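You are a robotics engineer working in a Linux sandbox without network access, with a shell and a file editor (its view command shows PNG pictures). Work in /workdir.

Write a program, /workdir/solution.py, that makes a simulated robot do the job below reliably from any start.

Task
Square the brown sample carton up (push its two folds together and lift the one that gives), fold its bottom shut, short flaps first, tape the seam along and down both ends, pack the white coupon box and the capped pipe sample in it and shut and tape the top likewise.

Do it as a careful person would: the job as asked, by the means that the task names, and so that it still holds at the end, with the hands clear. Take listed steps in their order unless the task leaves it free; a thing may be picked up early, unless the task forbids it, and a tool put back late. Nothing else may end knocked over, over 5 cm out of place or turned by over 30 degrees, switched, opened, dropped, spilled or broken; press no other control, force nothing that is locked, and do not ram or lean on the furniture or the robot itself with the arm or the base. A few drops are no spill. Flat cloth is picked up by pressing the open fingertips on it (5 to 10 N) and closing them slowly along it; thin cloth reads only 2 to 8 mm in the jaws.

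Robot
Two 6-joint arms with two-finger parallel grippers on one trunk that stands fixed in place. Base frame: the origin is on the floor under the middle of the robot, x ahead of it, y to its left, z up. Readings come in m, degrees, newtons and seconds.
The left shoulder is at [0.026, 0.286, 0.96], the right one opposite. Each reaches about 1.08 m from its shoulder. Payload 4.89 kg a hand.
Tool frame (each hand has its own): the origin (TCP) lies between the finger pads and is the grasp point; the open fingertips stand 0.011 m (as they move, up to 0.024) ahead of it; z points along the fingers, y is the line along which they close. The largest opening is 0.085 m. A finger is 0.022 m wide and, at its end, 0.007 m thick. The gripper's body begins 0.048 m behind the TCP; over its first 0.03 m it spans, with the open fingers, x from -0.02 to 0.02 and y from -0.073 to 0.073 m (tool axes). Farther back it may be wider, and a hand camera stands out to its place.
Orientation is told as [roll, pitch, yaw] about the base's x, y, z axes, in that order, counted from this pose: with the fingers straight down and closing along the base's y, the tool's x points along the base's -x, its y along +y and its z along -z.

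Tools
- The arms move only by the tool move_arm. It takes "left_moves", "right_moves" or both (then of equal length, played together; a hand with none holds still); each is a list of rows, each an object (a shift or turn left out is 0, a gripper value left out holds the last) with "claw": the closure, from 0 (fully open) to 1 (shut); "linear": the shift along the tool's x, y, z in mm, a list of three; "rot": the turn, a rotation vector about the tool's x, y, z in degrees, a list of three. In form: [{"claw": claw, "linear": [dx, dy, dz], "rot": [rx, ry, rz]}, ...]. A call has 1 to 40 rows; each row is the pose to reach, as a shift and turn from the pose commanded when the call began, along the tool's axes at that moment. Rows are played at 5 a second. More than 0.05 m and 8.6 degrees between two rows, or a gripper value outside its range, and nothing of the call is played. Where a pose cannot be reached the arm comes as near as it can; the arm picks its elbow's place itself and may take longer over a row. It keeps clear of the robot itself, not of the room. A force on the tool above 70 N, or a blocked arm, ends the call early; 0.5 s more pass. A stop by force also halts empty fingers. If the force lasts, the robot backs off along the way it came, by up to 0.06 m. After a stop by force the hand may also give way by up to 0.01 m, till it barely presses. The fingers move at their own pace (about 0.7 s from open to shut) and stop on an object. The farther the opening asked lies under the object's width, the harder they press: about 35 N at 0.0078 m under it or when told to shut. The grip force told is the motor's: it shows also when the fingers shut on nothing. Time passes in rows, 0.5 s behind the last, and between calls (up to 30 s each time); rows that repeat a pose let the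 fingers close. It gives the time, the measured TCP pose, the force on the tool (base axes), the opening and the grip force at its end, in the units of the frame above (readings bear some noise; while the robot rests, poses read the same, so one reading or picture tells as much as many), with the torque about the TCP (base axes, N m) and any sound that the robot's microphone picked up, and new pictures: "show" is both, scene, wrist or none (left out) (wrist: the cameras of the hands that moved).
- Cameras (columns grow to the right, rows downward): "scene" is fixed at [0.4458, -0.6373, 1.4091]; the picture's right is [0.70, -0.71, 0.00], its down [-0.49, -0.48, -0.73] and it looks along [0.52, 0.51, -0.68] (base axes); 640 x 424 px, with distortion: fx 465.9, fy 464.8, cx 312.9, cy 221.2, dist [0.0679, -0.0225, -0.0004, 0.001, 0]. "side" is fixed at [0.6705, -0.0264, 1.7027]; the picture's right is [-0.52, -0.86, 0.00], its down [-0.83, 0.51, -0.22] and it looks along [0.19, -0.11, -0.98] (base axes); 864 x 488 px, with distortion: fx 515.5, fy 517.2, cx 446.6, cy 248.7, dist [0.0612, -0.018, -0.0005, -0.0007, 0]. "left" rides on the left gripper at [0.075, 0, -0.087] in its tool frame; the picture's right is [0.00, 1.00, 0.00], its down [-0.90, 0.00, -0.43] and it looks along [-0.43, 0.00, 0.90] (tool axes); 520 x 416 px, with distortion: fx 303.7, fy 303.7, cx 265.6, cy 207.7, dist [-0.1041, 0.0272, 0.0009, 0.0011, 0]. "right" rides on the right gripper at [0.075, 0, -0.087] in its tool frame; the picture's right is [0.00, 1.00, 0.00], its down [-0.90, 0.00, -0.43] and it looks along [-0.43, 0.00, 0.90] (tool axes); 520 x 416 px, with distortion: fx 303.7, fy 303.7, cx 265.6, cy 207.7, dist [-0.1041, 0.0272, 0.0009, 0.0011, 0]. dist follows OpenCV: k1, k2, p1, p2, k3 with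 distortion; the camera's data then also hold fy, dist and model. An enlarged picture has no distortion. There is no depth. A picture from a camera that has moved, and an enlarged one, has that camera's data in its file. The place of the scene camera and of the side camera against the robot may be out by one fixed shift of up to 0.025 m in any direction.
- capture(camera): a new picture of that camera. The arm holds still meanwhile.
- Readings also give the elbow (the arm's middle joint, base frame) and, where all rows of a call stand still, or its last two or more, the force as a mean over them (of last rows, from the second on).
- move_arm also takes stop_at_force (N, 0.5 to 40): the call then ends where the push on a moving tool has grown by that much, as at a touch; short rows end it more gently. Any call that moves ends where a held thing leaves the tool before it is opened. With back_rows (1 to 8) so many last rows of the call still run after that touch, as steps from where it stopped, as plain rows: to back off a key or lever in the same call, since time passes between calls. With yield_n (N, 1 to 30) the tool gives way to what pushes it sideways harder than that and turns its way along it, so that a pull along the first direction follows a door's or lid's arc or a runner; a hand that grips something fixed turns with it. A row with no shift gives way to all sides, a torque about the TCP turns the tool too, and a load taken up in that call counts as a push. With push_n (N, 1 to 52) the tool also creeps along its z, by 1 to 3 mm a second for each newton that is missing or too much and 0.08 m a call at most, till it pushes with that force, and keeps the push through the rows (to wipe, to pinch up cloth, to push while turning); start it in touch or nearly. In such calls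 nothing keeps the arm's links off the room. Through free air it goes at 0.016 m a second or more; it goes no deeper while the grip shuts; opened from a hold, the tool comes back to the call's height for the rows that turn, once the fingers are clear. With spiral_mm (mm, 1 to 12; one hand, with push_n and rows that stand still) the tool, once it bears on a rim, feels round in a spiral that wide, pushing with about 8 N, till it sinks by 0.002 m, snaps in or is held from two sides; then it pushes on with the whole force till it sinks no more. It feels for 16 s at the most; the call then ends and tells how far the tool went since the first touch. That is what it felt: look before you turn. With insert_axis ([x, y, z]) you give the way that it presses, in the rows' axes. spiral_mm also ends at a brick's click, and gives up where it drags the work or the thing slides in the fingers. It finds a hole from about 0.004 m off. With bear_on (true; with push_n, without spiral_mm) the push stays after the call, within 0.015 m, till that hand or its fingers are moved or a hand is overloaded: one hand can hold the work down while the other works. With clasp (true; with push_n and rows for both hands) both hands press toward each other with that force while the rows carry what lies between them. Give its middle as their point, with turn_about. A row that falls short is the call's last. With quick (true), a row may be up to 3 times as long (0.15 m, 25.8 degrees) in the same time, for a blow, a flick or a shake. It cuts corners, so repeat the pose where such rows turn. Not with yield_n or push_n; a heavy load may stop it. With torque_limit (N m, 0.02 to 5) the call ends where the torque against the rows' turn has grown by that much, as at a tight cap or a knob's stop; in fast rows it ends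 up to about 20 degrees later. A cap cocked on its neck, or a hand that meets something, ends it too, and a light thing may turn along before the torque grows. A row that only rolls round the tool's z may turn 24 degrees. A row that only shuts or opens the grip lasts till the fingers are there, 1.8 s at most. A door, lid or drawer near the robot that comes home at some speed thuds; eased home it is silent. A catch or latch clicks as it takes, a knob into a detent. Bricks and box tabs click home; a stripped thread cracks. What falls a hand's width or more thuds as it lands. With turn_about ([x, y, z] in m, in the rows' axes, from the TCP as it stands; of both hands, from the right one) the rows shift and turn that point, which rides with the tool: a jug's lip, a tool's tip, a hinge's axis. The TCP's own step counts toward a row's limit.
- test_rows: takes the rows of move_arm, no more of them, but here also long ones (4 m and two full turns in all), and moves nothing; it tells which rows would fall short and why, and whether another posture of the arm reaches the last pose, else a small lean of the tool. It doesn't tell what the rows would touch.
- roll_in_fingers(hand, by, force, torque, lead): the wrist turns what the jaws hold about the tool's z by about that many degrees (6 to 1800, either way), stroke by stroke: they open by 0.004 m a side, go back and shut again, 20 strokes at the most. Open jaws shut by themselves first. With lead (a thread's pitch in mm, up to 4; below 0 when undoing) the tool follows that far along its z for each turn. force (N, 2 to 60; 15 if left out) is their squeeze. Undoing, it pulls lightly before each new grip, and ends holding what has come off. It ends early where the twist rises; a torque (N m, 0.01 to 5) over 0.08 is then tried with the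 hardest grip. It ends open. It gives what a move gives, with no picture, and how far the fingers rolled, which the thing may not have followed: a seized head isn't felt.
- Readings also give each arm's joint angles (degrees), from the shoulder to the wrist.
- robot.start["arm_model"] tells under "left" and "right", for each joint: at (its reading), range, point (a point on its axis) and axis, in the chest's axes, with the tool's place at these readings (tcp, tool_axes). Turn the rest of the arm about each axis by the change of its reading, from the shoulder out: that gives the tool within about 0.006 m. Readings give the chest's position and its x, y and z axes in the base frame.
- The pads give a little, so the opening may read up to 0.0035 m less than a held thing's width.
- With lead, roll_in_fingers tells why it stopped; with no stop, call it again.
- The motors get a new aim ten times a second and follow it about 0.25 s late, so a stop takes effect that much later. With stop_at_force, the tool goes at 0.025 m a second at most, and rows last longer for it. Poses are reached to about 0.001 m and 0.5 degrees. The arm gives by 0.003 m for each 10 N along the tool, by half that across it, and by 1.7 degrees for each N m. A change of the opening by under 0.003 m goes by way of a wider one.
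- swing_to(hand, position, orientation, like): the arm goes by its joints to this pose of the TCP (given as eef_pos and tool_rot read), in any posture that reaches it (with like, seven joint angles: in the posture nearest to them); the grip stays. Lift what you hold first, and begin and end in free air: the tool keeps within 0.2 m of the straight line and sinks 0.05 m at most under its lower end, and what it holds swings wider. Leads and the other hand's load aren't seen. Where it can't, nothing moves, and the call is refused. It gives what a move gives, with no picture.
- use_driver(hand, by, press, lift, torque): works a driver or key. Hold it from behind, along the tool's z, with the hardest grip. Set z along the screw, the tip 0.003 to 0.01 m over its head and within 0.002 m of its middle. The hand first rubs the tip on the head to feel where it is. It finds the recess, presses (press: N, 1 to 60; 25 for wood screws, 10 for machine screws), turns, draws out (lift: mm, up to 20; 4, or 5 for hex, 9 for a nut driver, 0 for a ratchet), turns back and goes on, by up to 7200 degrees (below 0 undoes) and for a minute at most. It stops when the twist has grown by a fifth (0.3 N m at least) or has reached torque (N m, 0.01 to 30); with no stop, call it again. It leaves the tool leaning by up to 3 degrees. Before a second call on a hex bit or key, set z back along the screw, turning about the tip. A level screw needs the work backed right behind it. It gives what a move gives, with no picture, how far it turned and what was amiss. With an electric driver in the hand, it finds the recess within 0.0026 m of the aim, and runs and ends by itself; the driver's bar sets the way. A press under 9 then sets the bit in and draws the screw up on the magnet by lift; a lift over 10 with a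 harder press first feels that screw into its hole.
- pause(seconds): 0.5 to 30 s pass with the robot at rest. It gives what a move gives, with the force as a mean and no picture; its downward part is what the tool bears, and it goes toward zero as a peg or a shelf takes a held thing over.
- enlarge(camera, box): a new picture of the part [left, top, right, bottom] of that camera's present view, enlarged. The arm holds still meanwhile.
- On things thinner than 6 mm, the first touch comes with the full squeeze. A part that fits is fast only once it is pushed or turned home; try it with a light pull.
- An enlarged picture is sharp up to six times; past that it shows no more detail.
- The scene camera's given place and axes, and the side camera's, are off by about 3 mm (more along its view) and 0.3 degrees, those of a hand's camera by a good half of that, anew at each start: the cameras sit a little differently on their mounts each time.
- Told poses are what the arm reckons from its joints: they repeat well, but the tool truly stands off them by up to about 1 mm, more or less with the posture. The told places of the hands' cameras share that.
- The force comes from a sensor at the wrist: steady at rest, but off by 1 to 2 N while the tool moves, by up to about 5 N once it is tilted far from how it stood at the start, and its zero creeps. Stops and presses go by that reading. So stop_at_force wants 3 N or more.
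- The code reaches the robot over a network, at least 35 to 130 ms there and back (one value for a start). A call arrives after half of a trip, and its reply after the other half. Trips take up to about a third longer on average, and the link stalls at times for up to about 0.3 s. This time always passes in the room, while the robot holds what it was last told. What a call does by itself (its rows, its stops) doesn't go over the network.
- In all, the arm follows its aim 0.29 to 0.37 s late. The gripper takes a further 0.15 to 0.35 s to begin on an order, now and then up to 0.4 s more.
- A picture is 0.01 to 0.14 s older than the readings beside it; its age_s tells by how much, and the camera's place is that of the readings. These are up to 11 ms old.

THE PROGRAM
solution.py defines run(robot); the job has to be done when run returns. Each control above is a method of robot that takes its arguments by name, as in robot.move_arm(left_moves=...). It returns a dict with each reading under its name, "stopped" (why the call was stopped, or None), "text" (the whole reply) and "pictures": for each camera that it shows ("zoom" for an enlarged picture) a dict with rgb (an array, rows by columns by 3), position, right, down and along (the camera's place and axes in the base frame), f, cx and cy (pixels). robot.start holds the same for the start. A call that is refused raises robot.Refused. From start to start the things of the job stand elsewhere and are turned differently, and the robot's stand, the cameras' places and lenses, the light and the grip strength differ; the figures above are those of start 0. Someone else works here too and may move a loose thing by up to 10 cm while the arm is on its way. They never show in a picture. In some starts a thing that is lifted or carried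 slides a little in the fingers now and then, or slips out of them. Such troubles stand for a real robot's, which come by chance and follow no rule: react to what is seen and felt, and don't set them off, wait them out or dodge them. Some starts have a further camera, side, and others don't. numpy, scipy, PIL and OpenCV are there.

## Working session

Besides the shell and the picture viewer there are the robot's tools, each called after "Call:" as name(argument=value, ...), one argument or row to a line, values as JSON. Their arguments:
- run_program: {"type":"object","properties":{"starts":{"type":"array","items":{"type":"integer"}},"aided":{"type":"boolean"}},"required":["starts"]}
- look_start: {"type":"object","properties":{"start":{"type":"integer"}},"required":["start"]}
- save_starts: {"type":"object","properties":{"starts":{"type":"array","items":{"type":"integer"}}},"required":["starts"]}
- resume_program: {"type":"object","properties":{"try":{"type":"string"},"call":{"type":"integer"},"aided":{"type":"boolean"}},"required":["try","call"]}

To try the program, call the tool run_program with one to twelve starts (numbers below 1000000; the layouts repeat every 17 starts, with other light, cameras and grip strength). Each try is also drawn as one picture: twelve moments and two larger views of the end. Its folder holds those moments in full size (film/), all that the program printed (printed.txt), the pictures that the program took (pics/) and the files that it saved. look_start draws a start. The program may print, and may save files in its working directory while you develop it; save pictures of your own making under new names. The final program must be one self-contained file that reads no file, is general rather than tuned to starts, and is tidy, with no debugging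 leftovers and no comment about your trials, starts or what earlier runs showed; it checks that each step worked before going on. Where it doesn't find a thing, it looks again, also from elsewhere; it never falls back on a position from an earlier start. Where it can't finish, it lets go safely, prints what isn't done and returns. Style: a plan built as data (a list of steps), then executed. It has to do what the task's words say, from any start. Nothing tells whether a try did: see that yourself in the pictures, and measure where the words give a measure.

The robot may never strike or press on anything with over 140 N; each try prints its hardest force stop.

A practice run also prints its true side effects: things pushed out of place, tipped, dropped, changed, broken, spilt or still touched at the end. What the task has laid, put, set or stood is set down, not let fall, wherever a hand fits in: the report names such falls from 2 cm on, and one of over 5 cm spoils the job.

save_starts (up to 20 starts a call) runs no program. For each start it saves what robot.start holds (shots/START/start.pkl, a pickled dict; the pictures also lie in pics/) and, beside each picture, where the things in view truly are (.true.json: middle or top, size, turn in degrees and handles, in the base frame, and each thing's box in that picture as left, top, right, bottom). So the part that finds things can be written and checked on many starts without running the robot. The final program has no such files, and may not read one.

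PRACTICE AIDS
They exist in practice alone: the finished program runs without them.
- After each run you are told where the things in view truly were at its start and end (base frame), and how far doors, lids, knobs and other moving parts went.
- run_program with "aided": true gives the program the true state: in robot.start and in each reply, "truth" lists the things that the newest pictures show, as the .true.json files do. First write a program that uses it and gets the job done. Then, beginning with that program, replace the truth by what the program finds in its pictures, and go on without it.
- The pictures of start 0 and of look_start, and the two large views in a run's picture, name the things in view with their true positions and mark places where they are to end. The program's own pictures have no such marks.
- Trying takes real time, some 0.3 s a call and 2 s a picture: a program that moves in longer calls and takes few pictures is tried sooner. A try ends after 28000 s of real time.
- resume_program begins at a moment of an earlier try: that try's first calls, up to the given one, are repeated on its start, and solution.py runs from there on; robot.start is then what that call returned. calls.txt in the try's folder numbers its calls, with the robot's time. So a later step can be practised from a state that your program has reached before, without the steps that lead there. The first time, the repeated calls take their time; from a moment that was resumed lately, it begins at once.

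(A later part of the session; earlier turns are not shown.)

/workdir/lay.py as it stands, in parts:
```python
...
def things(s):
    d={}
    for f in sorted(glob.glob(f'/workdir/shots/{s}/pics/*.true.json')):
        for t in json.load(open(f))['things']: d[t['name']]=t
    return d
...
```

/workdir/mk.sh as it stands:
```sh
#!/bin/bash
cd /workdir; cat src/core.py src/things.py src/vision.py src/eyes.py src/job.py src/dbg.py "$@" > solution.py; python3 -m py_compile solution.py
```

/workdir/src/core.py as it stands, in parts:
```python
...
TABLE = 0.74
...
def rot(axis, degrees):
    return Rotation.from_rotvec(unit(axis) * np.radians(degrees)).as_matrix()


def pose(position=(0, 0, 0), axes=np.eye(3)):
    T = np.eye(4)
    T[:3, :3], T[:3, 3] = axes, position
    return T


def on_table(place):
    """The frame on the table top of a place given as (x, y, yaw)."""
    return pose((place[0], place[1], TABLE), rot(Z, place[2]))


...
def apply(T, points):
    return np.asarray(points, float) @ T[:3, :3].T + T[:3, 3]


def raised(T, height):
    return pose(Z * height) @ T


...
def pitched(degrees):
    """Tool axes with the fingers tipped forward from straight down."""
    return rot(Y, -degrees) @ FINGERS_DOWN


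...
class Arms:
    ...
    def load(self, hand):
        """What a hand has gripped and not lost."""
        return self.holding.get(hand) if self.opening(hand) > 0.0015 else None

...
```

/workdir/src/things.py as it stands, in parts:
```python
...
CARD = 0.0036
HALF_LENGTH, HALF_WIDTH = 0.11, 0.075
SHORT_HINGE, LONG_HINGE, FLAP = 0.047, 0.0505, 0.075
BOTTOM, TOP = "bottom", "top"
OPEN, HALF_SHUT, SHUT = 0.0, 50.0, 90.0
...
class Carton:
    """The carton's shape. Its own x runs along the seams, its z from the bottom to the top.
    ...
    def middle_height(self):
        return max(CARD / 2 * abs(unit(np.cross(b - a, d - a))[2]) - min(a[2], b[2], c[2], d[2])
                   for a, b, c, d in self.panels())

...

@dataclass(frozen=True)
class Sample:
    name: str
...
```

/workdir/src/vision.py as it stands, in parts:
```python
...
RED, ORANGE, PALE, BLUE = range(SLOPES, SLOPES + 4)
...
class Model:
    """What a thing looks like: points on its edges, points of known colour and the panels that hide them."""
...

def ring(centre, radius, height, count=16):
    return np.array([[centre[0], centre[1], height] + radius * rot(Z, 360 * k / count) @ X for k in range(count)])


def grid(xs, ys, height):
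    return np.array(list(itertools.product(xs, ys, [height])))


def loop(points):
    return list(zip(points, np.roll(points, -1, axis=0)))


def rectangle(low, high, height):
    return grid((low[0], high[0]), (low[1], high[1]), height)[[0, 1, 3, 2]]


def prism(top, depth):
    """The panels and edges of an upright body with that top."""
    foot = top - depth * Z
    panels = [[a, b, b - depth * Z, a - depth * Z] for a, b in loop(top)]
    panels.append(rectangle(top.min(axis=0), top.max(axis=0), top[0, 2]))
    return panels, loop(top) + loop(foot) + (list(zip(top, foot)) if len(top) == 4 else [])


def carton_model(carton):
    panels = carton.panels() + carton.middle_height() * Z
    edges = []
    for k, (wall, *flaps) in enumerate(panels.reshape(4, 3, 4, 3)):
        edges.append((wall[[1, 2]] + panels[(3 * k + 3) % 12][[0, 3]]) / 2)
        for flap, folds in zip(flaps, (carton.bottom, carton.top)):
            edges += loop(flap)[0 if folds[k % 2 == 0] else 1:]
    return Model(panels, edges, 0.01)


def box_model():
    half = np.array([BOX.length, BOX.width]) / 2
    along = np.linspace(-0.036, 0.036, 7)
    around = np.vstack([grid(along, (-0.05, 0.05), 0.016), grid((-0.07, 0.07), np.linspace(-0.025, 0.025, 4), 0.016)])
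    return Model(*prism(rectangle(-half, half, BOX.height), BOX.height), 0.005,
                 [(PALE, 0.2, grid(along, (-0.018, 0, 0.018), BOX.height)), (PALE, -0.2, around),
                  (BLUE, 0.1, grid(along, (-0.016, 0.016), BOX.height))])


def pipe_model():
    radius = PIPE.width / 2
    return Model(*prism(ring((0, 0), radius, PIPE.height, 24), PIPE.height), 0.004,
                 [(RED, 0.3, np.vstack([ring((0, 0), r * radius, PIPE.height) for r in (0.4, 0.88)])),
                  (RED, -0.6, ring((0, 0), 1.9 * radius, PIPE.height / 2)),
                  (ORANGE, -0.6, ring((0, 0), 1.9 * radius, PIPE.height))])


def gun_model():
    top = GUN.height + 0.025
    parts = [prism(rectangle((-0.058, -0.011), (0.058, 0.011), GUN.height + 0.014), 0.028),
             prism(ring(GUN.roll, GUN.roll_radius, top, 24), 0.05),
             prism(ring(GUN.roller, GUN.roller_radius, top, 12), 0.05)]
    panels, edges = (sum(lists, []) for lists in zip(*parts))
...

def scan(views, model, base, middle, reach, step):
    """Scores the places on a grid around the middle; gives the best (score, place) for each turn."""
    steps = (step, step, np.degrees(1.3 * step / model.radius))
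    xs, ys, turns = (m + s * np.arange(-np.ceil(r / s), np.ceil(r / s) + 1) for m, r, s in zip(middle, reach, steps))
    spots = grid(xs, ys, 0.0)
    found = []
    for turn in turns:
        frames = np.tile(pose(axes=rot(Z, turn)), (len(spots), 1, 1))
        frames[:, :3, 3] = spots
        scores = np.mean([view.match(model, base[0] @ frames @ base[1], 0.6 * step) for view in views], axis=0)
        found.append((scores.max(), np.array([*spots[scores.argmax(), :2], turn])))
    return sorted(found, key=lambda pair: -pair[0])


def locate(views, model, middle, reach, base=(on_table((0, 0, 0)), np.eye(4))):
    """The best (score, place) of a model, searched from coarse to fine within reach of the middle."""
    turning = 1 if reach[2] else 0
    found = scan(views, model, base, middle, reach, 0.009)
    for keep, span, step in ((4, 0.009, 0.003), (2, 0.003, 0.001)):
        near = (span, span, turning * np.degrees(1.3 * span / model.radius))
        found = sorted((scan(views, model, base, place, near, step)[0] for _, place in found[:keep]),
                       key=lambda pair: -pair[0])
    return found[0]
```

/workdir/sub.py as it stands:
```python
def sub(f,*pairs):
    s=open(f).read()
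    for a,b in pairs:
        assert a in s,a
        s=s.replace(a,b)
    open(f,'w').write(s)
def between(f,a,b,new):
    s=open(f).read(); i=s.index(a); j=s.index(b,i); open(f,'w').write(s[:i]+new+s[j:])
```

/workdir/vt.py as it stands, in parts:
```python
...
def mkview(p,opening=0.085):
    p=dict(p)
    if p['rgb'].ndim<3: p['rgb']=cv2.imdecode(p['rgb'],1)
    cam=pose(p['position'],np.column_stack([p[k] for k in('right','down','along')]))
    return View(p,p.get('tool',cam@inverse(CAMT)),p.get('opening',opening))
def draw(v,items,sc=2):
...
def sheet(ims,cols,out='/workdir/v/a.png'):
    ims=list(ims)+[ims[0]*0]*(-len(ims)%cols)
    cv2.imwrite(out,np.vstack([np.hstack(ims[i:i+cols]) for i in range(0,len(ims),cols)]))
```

View /workdir/v/b.png

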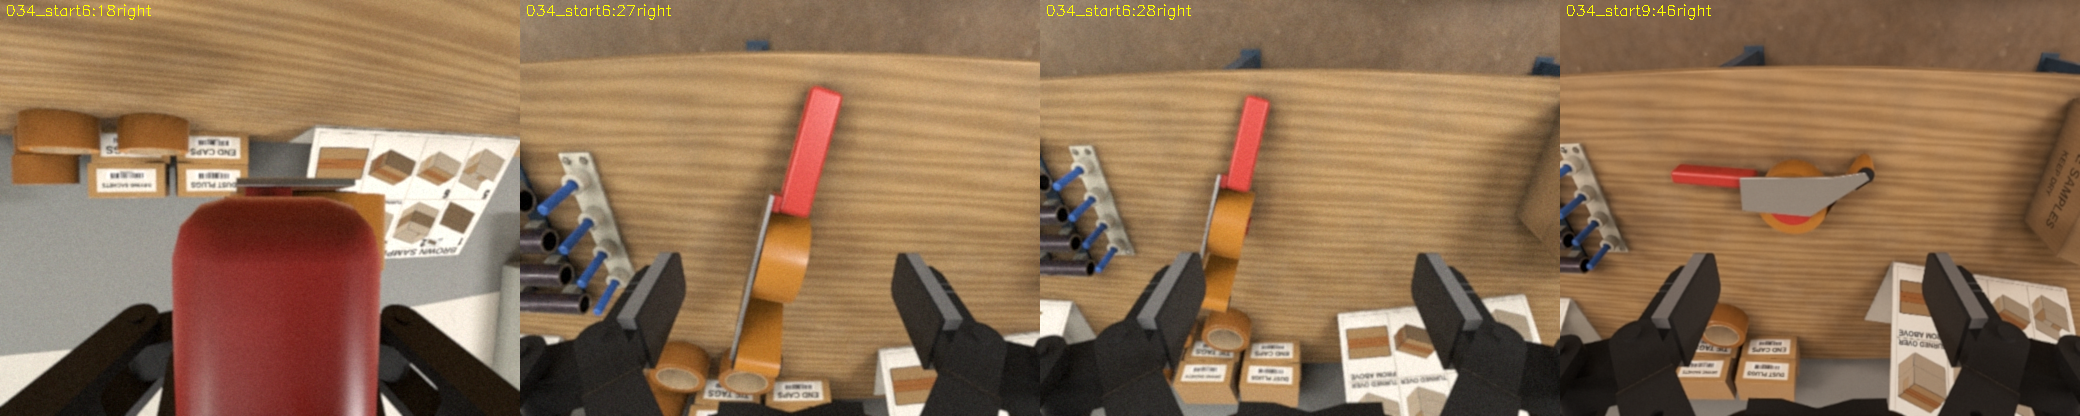

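```bash
cd /workdir && cat > /tmp/e.py <<'E'
from sub import *
s=open('src/things.py').read()
s=s[:s.index('@dataclass(frozen=True)\nclass Sample')]+'''def ring(centre, radius, height, count=16):
    return np.array([[centre[0], centre[1], height] + radius * rot(Z, 360 * k / count) @ X for k in range(count)])


def grid(xs, ys, *heights):
    return np.array(list(itertools.product(xs, ys, heights)))


class Thing:
    """A loose thing: points all over its outside, and the attitudes in which it can lie, the usual one first."""

    def __init__(self, name, hull, attitudes):
        self.name, self.hull = name, np.vstack(hull)
        self.rests = [self.resting(attitude) for attitude in attitudes]

    def resting(self, attitude):
        """Its own frame over a place on the table when it touches the table in that attitude."""
        return pose(-Z * (self.hull @ attitude[2]).min(), attitude)


class Gun(Thing):
    """The tape gun: x runs from the handle to the nose, y to the blade's side, z up from its side plate."""
    FLAT, ON_ROLL, FACE_DOWN, ON_ROLLER = range(4)
    height = 0.029
    handle, handle_half_size, handle_rounding = np.array([0.003, 0, 0.032]), np.array([0.065, 0.011, 0.017]), 0.007
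    roll, roll_radius = np.array([0.129, 0.0265, 0.0]), 0.054
    roller, roller_radius = np.array([0.2355, -0.0325, 0.0]), 0.012
    plate = np.array([[55, -15, 0], [55, 41, 0], [160, 42, 0], [241, -29, 0], [235, -39, 0], [190, -27, 0]]) / 1000
    middle = np.array([0.094, 0.018, 0.029])
    grasp = pose([0.035, 0, 0.03], pitched(35))

    def __init__(self):
        rims = [ring(centre, radius, self.height + z, 36) for z in (-0.025, 0.025)
                for centre, radius in ((self.roll, self.roll_radius), (self.roller, self.roller_radius))]
        super().__init__("tape gun", [grid([-0.06], (-0.011, 0.011), 0.017, 0.047), self.plate, *rims],
                         [np.eye(3), rot(Y, -21) @ rot(X, -90), rot(Y, -3) @ rot(X, 180), rot(Y, -6.5) @ rot(X, 90)])


GUN = Gun()
BOX = Thing("coupon box", [grid(np.linspace(-0.045, 0.045, 9), (-0.025, 0, 0.025), -0.016, 0.016)],
            [np.eye(3), rot(X, 90)])
PIPE = Thing("pipe sample", [ring((0, 0), 0.0255, z, 24) for z in (-0.022, 0, 0.022)], [np.eye(3), rot(X, 90)])
SAMPLES = (BOX, PIPE)


@dataclass(frozen=True, eq=False)
class Lie:
    """Where a loose thing lies, and in which of its rests."""
    thing: Thing
    rest: int
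    place: np.ndarray

    def frame(self):
        return on_table(self.place) @ self.thing.rests[self.rest]

    def size(self):
        return np.ptp(apply(self.thing.rests[self.rest], self.thing.hull), axis=0)

    def outline(self):
        return apply(self.frame(), self.thing.hull)[:, :2]

    def is_round(self):
        return self.thing is PIPE and self.rest == 0
'''
s=s.replace("LYING =","TAPE_WIDTH, TAPE_LEG = 0.048, 0.05\nLYING =")
open('src/things.py','w').write(s)
between('src/vision.py','def ring(','def loop(','')
between('src/vision.py','def prism(','def scan(','''def prism(top, depth):
    """The panels and edges of an upright body with that top."""
    foot = top - depth * Z
    panels = [[a, b, b - depth * Z, a - depth * Z] for a, b in loop(top)]
    panels += [rectangle(face.min(axis=0), face.max(axis=0), face[0, 2]) for face in (top, foot)]
    return panels, loop(top) + loop(foot) + (list(zip(top, foot)) if len(top) == 4 else [])


def tape_track(end, y):
    """The corners of a line along the tape of one end, in the carton's own frame."""
    x, z = HALF_LENGTH + CARD, LONG_HINGE + CARD / 2
    return np.array([[-x, y, z - TAPE_LEG], [-x, y, z], [x, y, z], [x, y, z - TAPE_LEG]]) * [1, 1, 1 if end == TOP else -1]


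def carton_model(carton):
    frame = pose(carton.middle_height() * Z, carton.attitude)
    panels = carton.panels() + carton.middle_height() * Z
    edges, patches = [], []
    for k, (wall, *flaps) in enumerate(panels.reshape(4, 3, 4, 3)):
        edges.append((wall[[1, 2]] + panels[(3 * k + 3) % 12][[0, 3]]) / 2)
        for flap, folds in zip(flaps, (carton.bottom, carton.top)):
            edges += loop(flap)[0 if folds[k % 2 == 0] else 1:1 if folds == (SHUT, SHUT) else 4]
    for end in (BOTTOM, TOP):
        if getattr(carton, end) == (SHUT, SHUT):
            for side in (-1, 1):
                edges += loop(apply(frame, tape_track(end, side * TAPE_WIDTH / 2)))[:3]
    return Model(panels, edges, 0.01, patches)


def box_model(rest):
    *half, height = Lie(BOX, rest, None).size() * [0.5, 0.5, 1]
    along, across = np.linspace(-0.036, 0.036, 7), half[1] * np.array([-1, 1])
    around = np.vstack([grid(along, across + [-0.025, 0.025], height / 2),
                        grid((-0.07, 0.07), np.linspace(*across, 4), height / 2)])
    return Model(*prism(rectangle(np.negative(half), half, height), height), 0.005,
                 [(PALE, 0.2, grid(along, np.linspace(*0.72 * across, 3), height)), (PALE, -0.2, around),
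                  (BLUE, 0.1, grid(along, 0.64 * across, height))])


def pipe_model(rest):
    radius, _, half_height = PIPE.hull.max(axis=0)
    frame = PIPE.rests[rest]
    caps = [ring((0, 0), r * radius, z * half_height) for r in (0.4, 0.88) for z in (-1, 1)]
    caps += [ring((0, 0), radius, z * half_height) for z in (-0.85, 0.85)]
    panels, edges = prism(ring((0, 0), radius, half_height, 24), 2 * half_height)
    return Model(apply(frame, panels), apply(frame, edges), 0.004,
                 [(RED, 0.7, apply(frame, np.vstack(caps))), (RED, -0.6, ring((0, 0), 1.9 * radius, half_height)),
                  (ORANGE, -0.6, ring((0, 0), 1.9 * radius, 2 * half_height))])


def gun_model(rest):
    frame = GUN.rests[rest]
    faces = GUN.height + np.array([-0.025, 0.025])
    parts = [prism(rectangle((-0.06, -0.01), (0.064, 0.01), 0.046), 0.028),
             prism(ring(GUN.roll, GUN.roll_radius, faces[1], 24), 0.05),
             prism(ring(GUN.roller, GUN.roller_radius, faces[1], 12), 0.05),
             ([rectangle((0.055, -0.02), (0.18, 0.041), 0.003)], loop(GUN.plate) + loop(ring(GUN.roll, 0.037, faces[1], 24)))]
    panels, edges = (apply(frame, sum(lists, [])) for lists in zip(*parts))
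    along = np.linspace(-0.05, 0.05, 9)
    handle = np.vstack([grid(along, (-0.005, 0.005), 0.018, 0.046), grid(along, (-0.01, 0.01), 0.024, 0.04)])
    patches = [(RED, 0.3, handle), (RED, 0.12, ring(GUN.roll, 0.028, faces[1])),
               (ORANGE, 0.12, np.vstack([ring(GUN.roll, 0.046, z) for z in faces])),
               (ORANGE, 0.12, np.vstack([ring(GUN.roll, GUN.roll_radius, z) for z in (0.014, 0.044)])),
               (PALE, 0.08, grid(np.linspace(0.07, 0.17, 5), (-0.005, 0.025), 0.0))]
    return Model(panels, edges, 0.007, [(colour, share, apply(frame, points)) for colour, share, points in patches])


''')
sub('src/vision.py',("    edges, patches = [], []\n","    edges = []\n"),("Model(panels, edges, 0.01, patches)","Model(panels, edges, 0.01)"),
 ("def scan(views, model, base, middle","def scan(views, model, floor, middle"),("spots = grid(xs, ys, 0.0)","spots = grid(xs, ys, floor)"),
 ("base[0] @ frames @ base[1]","frames"),("base=(on_table((0, 0, 0)), np.eye(4))","floor=TABLE"),("scan(views, model, base,","scan(views, model, floor,"))
E
python3 -c "import sys;sys.path.insert(0,'.');exec(open('/tmp/e.py').read())"; cat > /tmp/g.py <<'E'
exec(open('/workdir/vt.py').read())
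M=[gun_model(r) for r in range(4)]; ims=[]
for r,k in (('034_start6',27),('034_start6',28),('034_start6',29),('034_start9',45),('034_start9',46),('034_start9',40),('034_start9',41),('034_start4',45),('034_start4',3),('034_start2',41)):
    L=pickle.load(open('runs/%s/look%03d.pkl'%(r,k),'rb')); (h,p),=L['pics'].items(); v=mkview(p); t=L['truth'].get('red tape gun'); t0=time.time()
    c=L['tools'][h][:2,3]+[.1,0]
    F=[locate([v],m,(*c,0),(.22,.22,180)) for m in M]; b=int(np.argmax([f[0] for f in F]))
    fr=Lie(GUN,b,F[b][1]).frame()
    print(r,k,h,np.round([f[0] for f in F],2),F[b][1],t and [((apply(fr,q)-w)*1000).round() for q,w in(([0,0,.029],t['handles'][0]),(GUN.middle,t['centre']))],'%.0fs'%(time.time()-t0))
    ims.append(draw(v,[(M[b],F[b][1])],1))
sheet(ims[:4],4)
for s in (2,3,4,5,7,8,9,6):
    for f in sorted(glob.glob('runs/034_start%d/look*.pkl'%s)):
        L=pickle.load(open(f,'rb'))
        if L.get('kind')=='carton' and 'gun back' in L['step']:
            sh=Carton(*L['shapes'][0]); V=[mkview(p) for p in L['pics'].values()]; m=carton_model(sh); sc,pl=locate(V,m,L['guess'],(.11,.11,20)); t=L['truth']['brown sample carton']
            o=max(locate(V,m,pl+d,(.005,.005,5))[0] for d in([0,.03,0],[0,-.03,0],[0,.05,0],[0,-.05,0])); n=locate(V,m,pl+[.1,.25,0],(.11,.11,20))[0]
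            print(s,L['step'][-6:],'%.2f/%.2f/%.2f'%(sc,o,n),((apply(raised(on_table(pl),sh.middle_height()),sh.panels()[0].mean(axis=0))-t['centre'])*1000).round()[:2],end=' | ')
    print()
E
python3 /tmp/g.py
```

```text
034_start6 27 right [0.22 0.46 0.24 0.34] [  0.691   -0.6128 -14.1545] [array([11., -4.,  1.]), array([13., -1.,  0.])] 20s
034_start6 28 right [0.26 0.46 0.29 0.5 ] [  0.7196  -0.5583 -18.116 ] [array([ 24.,  -5., -14.]), array([21., -7., -3.])] 16s
034_start6 29 right [0.11 0.16 0.12 0.12] [ 0.9736 -0.1525 15.8004] None 18s
034_start9 45 right [0.26 0.21 0.51 0.24] [ 0.7527 -0.68   87.298 ] [array([ 1., -3.,  0.]), array([ 0., -3., -1.])] 18s
034_start9 46 right [0.25 0.18 0.53 0.24] [ 0.7522 -0.6811 87.298 ] [array([ 0., -5.,  0.]), array([-0., -4., -1.])] 19s
034_start9 40 right [0.63 0.29 0.23 0.28] [ 0.7238 -0.665  22.4137] [array([-1., -2.,  0.]), array([-1., -2.,  0.])] 19s
034_start9 41 right [0.48 0.18 0.2  0.22] [ 0.7289 -0.663  21.816 ] [array([4., 0., 0.]), array([ 4., -0.,  0.])] 28s
034_start4 45 right [0.65 0.29 0.27 0.27] [  0.7523  -0.4007 -11.3563] [array([ 1., -3.,  0.]), array([ 2., -2.,  0.])] 18s
034_start4 3 left [0.12 0.29 0.18 0.22] [ 0.9712  0.1126 -3.9501] [array([224., 534.,   4.]), array([223., 530.,  20.])] 15s
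034_start2 41 right [0.48 0.24 0.22 0.23] [ 0.7476 -0.4729  8.9655] [array([ 1., -1.,  0.]), array([ 1., -1.,  0.])] 19s
2 bottom 0.33/0.18/0.09 [ 1. -2.] | 2 he top 0.36/0.22/0.06 [ 2. -2.] | 
3 bottom 0.33/0.16/0.11 [-2. -0.] | 3 he top 0.37/0.23/0.11 [-1. -0.] | 
4 bottom 0.33/0.18/0.10 [-2. -1.] | 4 he top 0.32/0.21/0.09 [-1. -3.] | 
5 bottom 0.33/0.18/0.10 [-3. -1.] | 5 he top 0.34/0.22/0.09 [-0. -2.] | 
7 bottom 0.31/0.18/0.09 [-3.  1.] | 7 he top 0.36/0.22/0.06 [-2.  1.] | 
8 bottom 0.36/0.18/0.08 [-3. -2.] | 8 he top 0.37/0.25/0.10 [-1. -1.] | 
9 bottom 0.33/0.17/0.09 [-3. -2.] | 
6 bottom 0.32/0.17/0.10 [-1. -1.] | 6 bottom 0.33/0.17/0.10 [-1. -2.] | 6 bottom 0.31/0.16/0.10 [-1. -2.] | 6 bottom 0.32/0.16/0.09 [-1. -2.] | 
```

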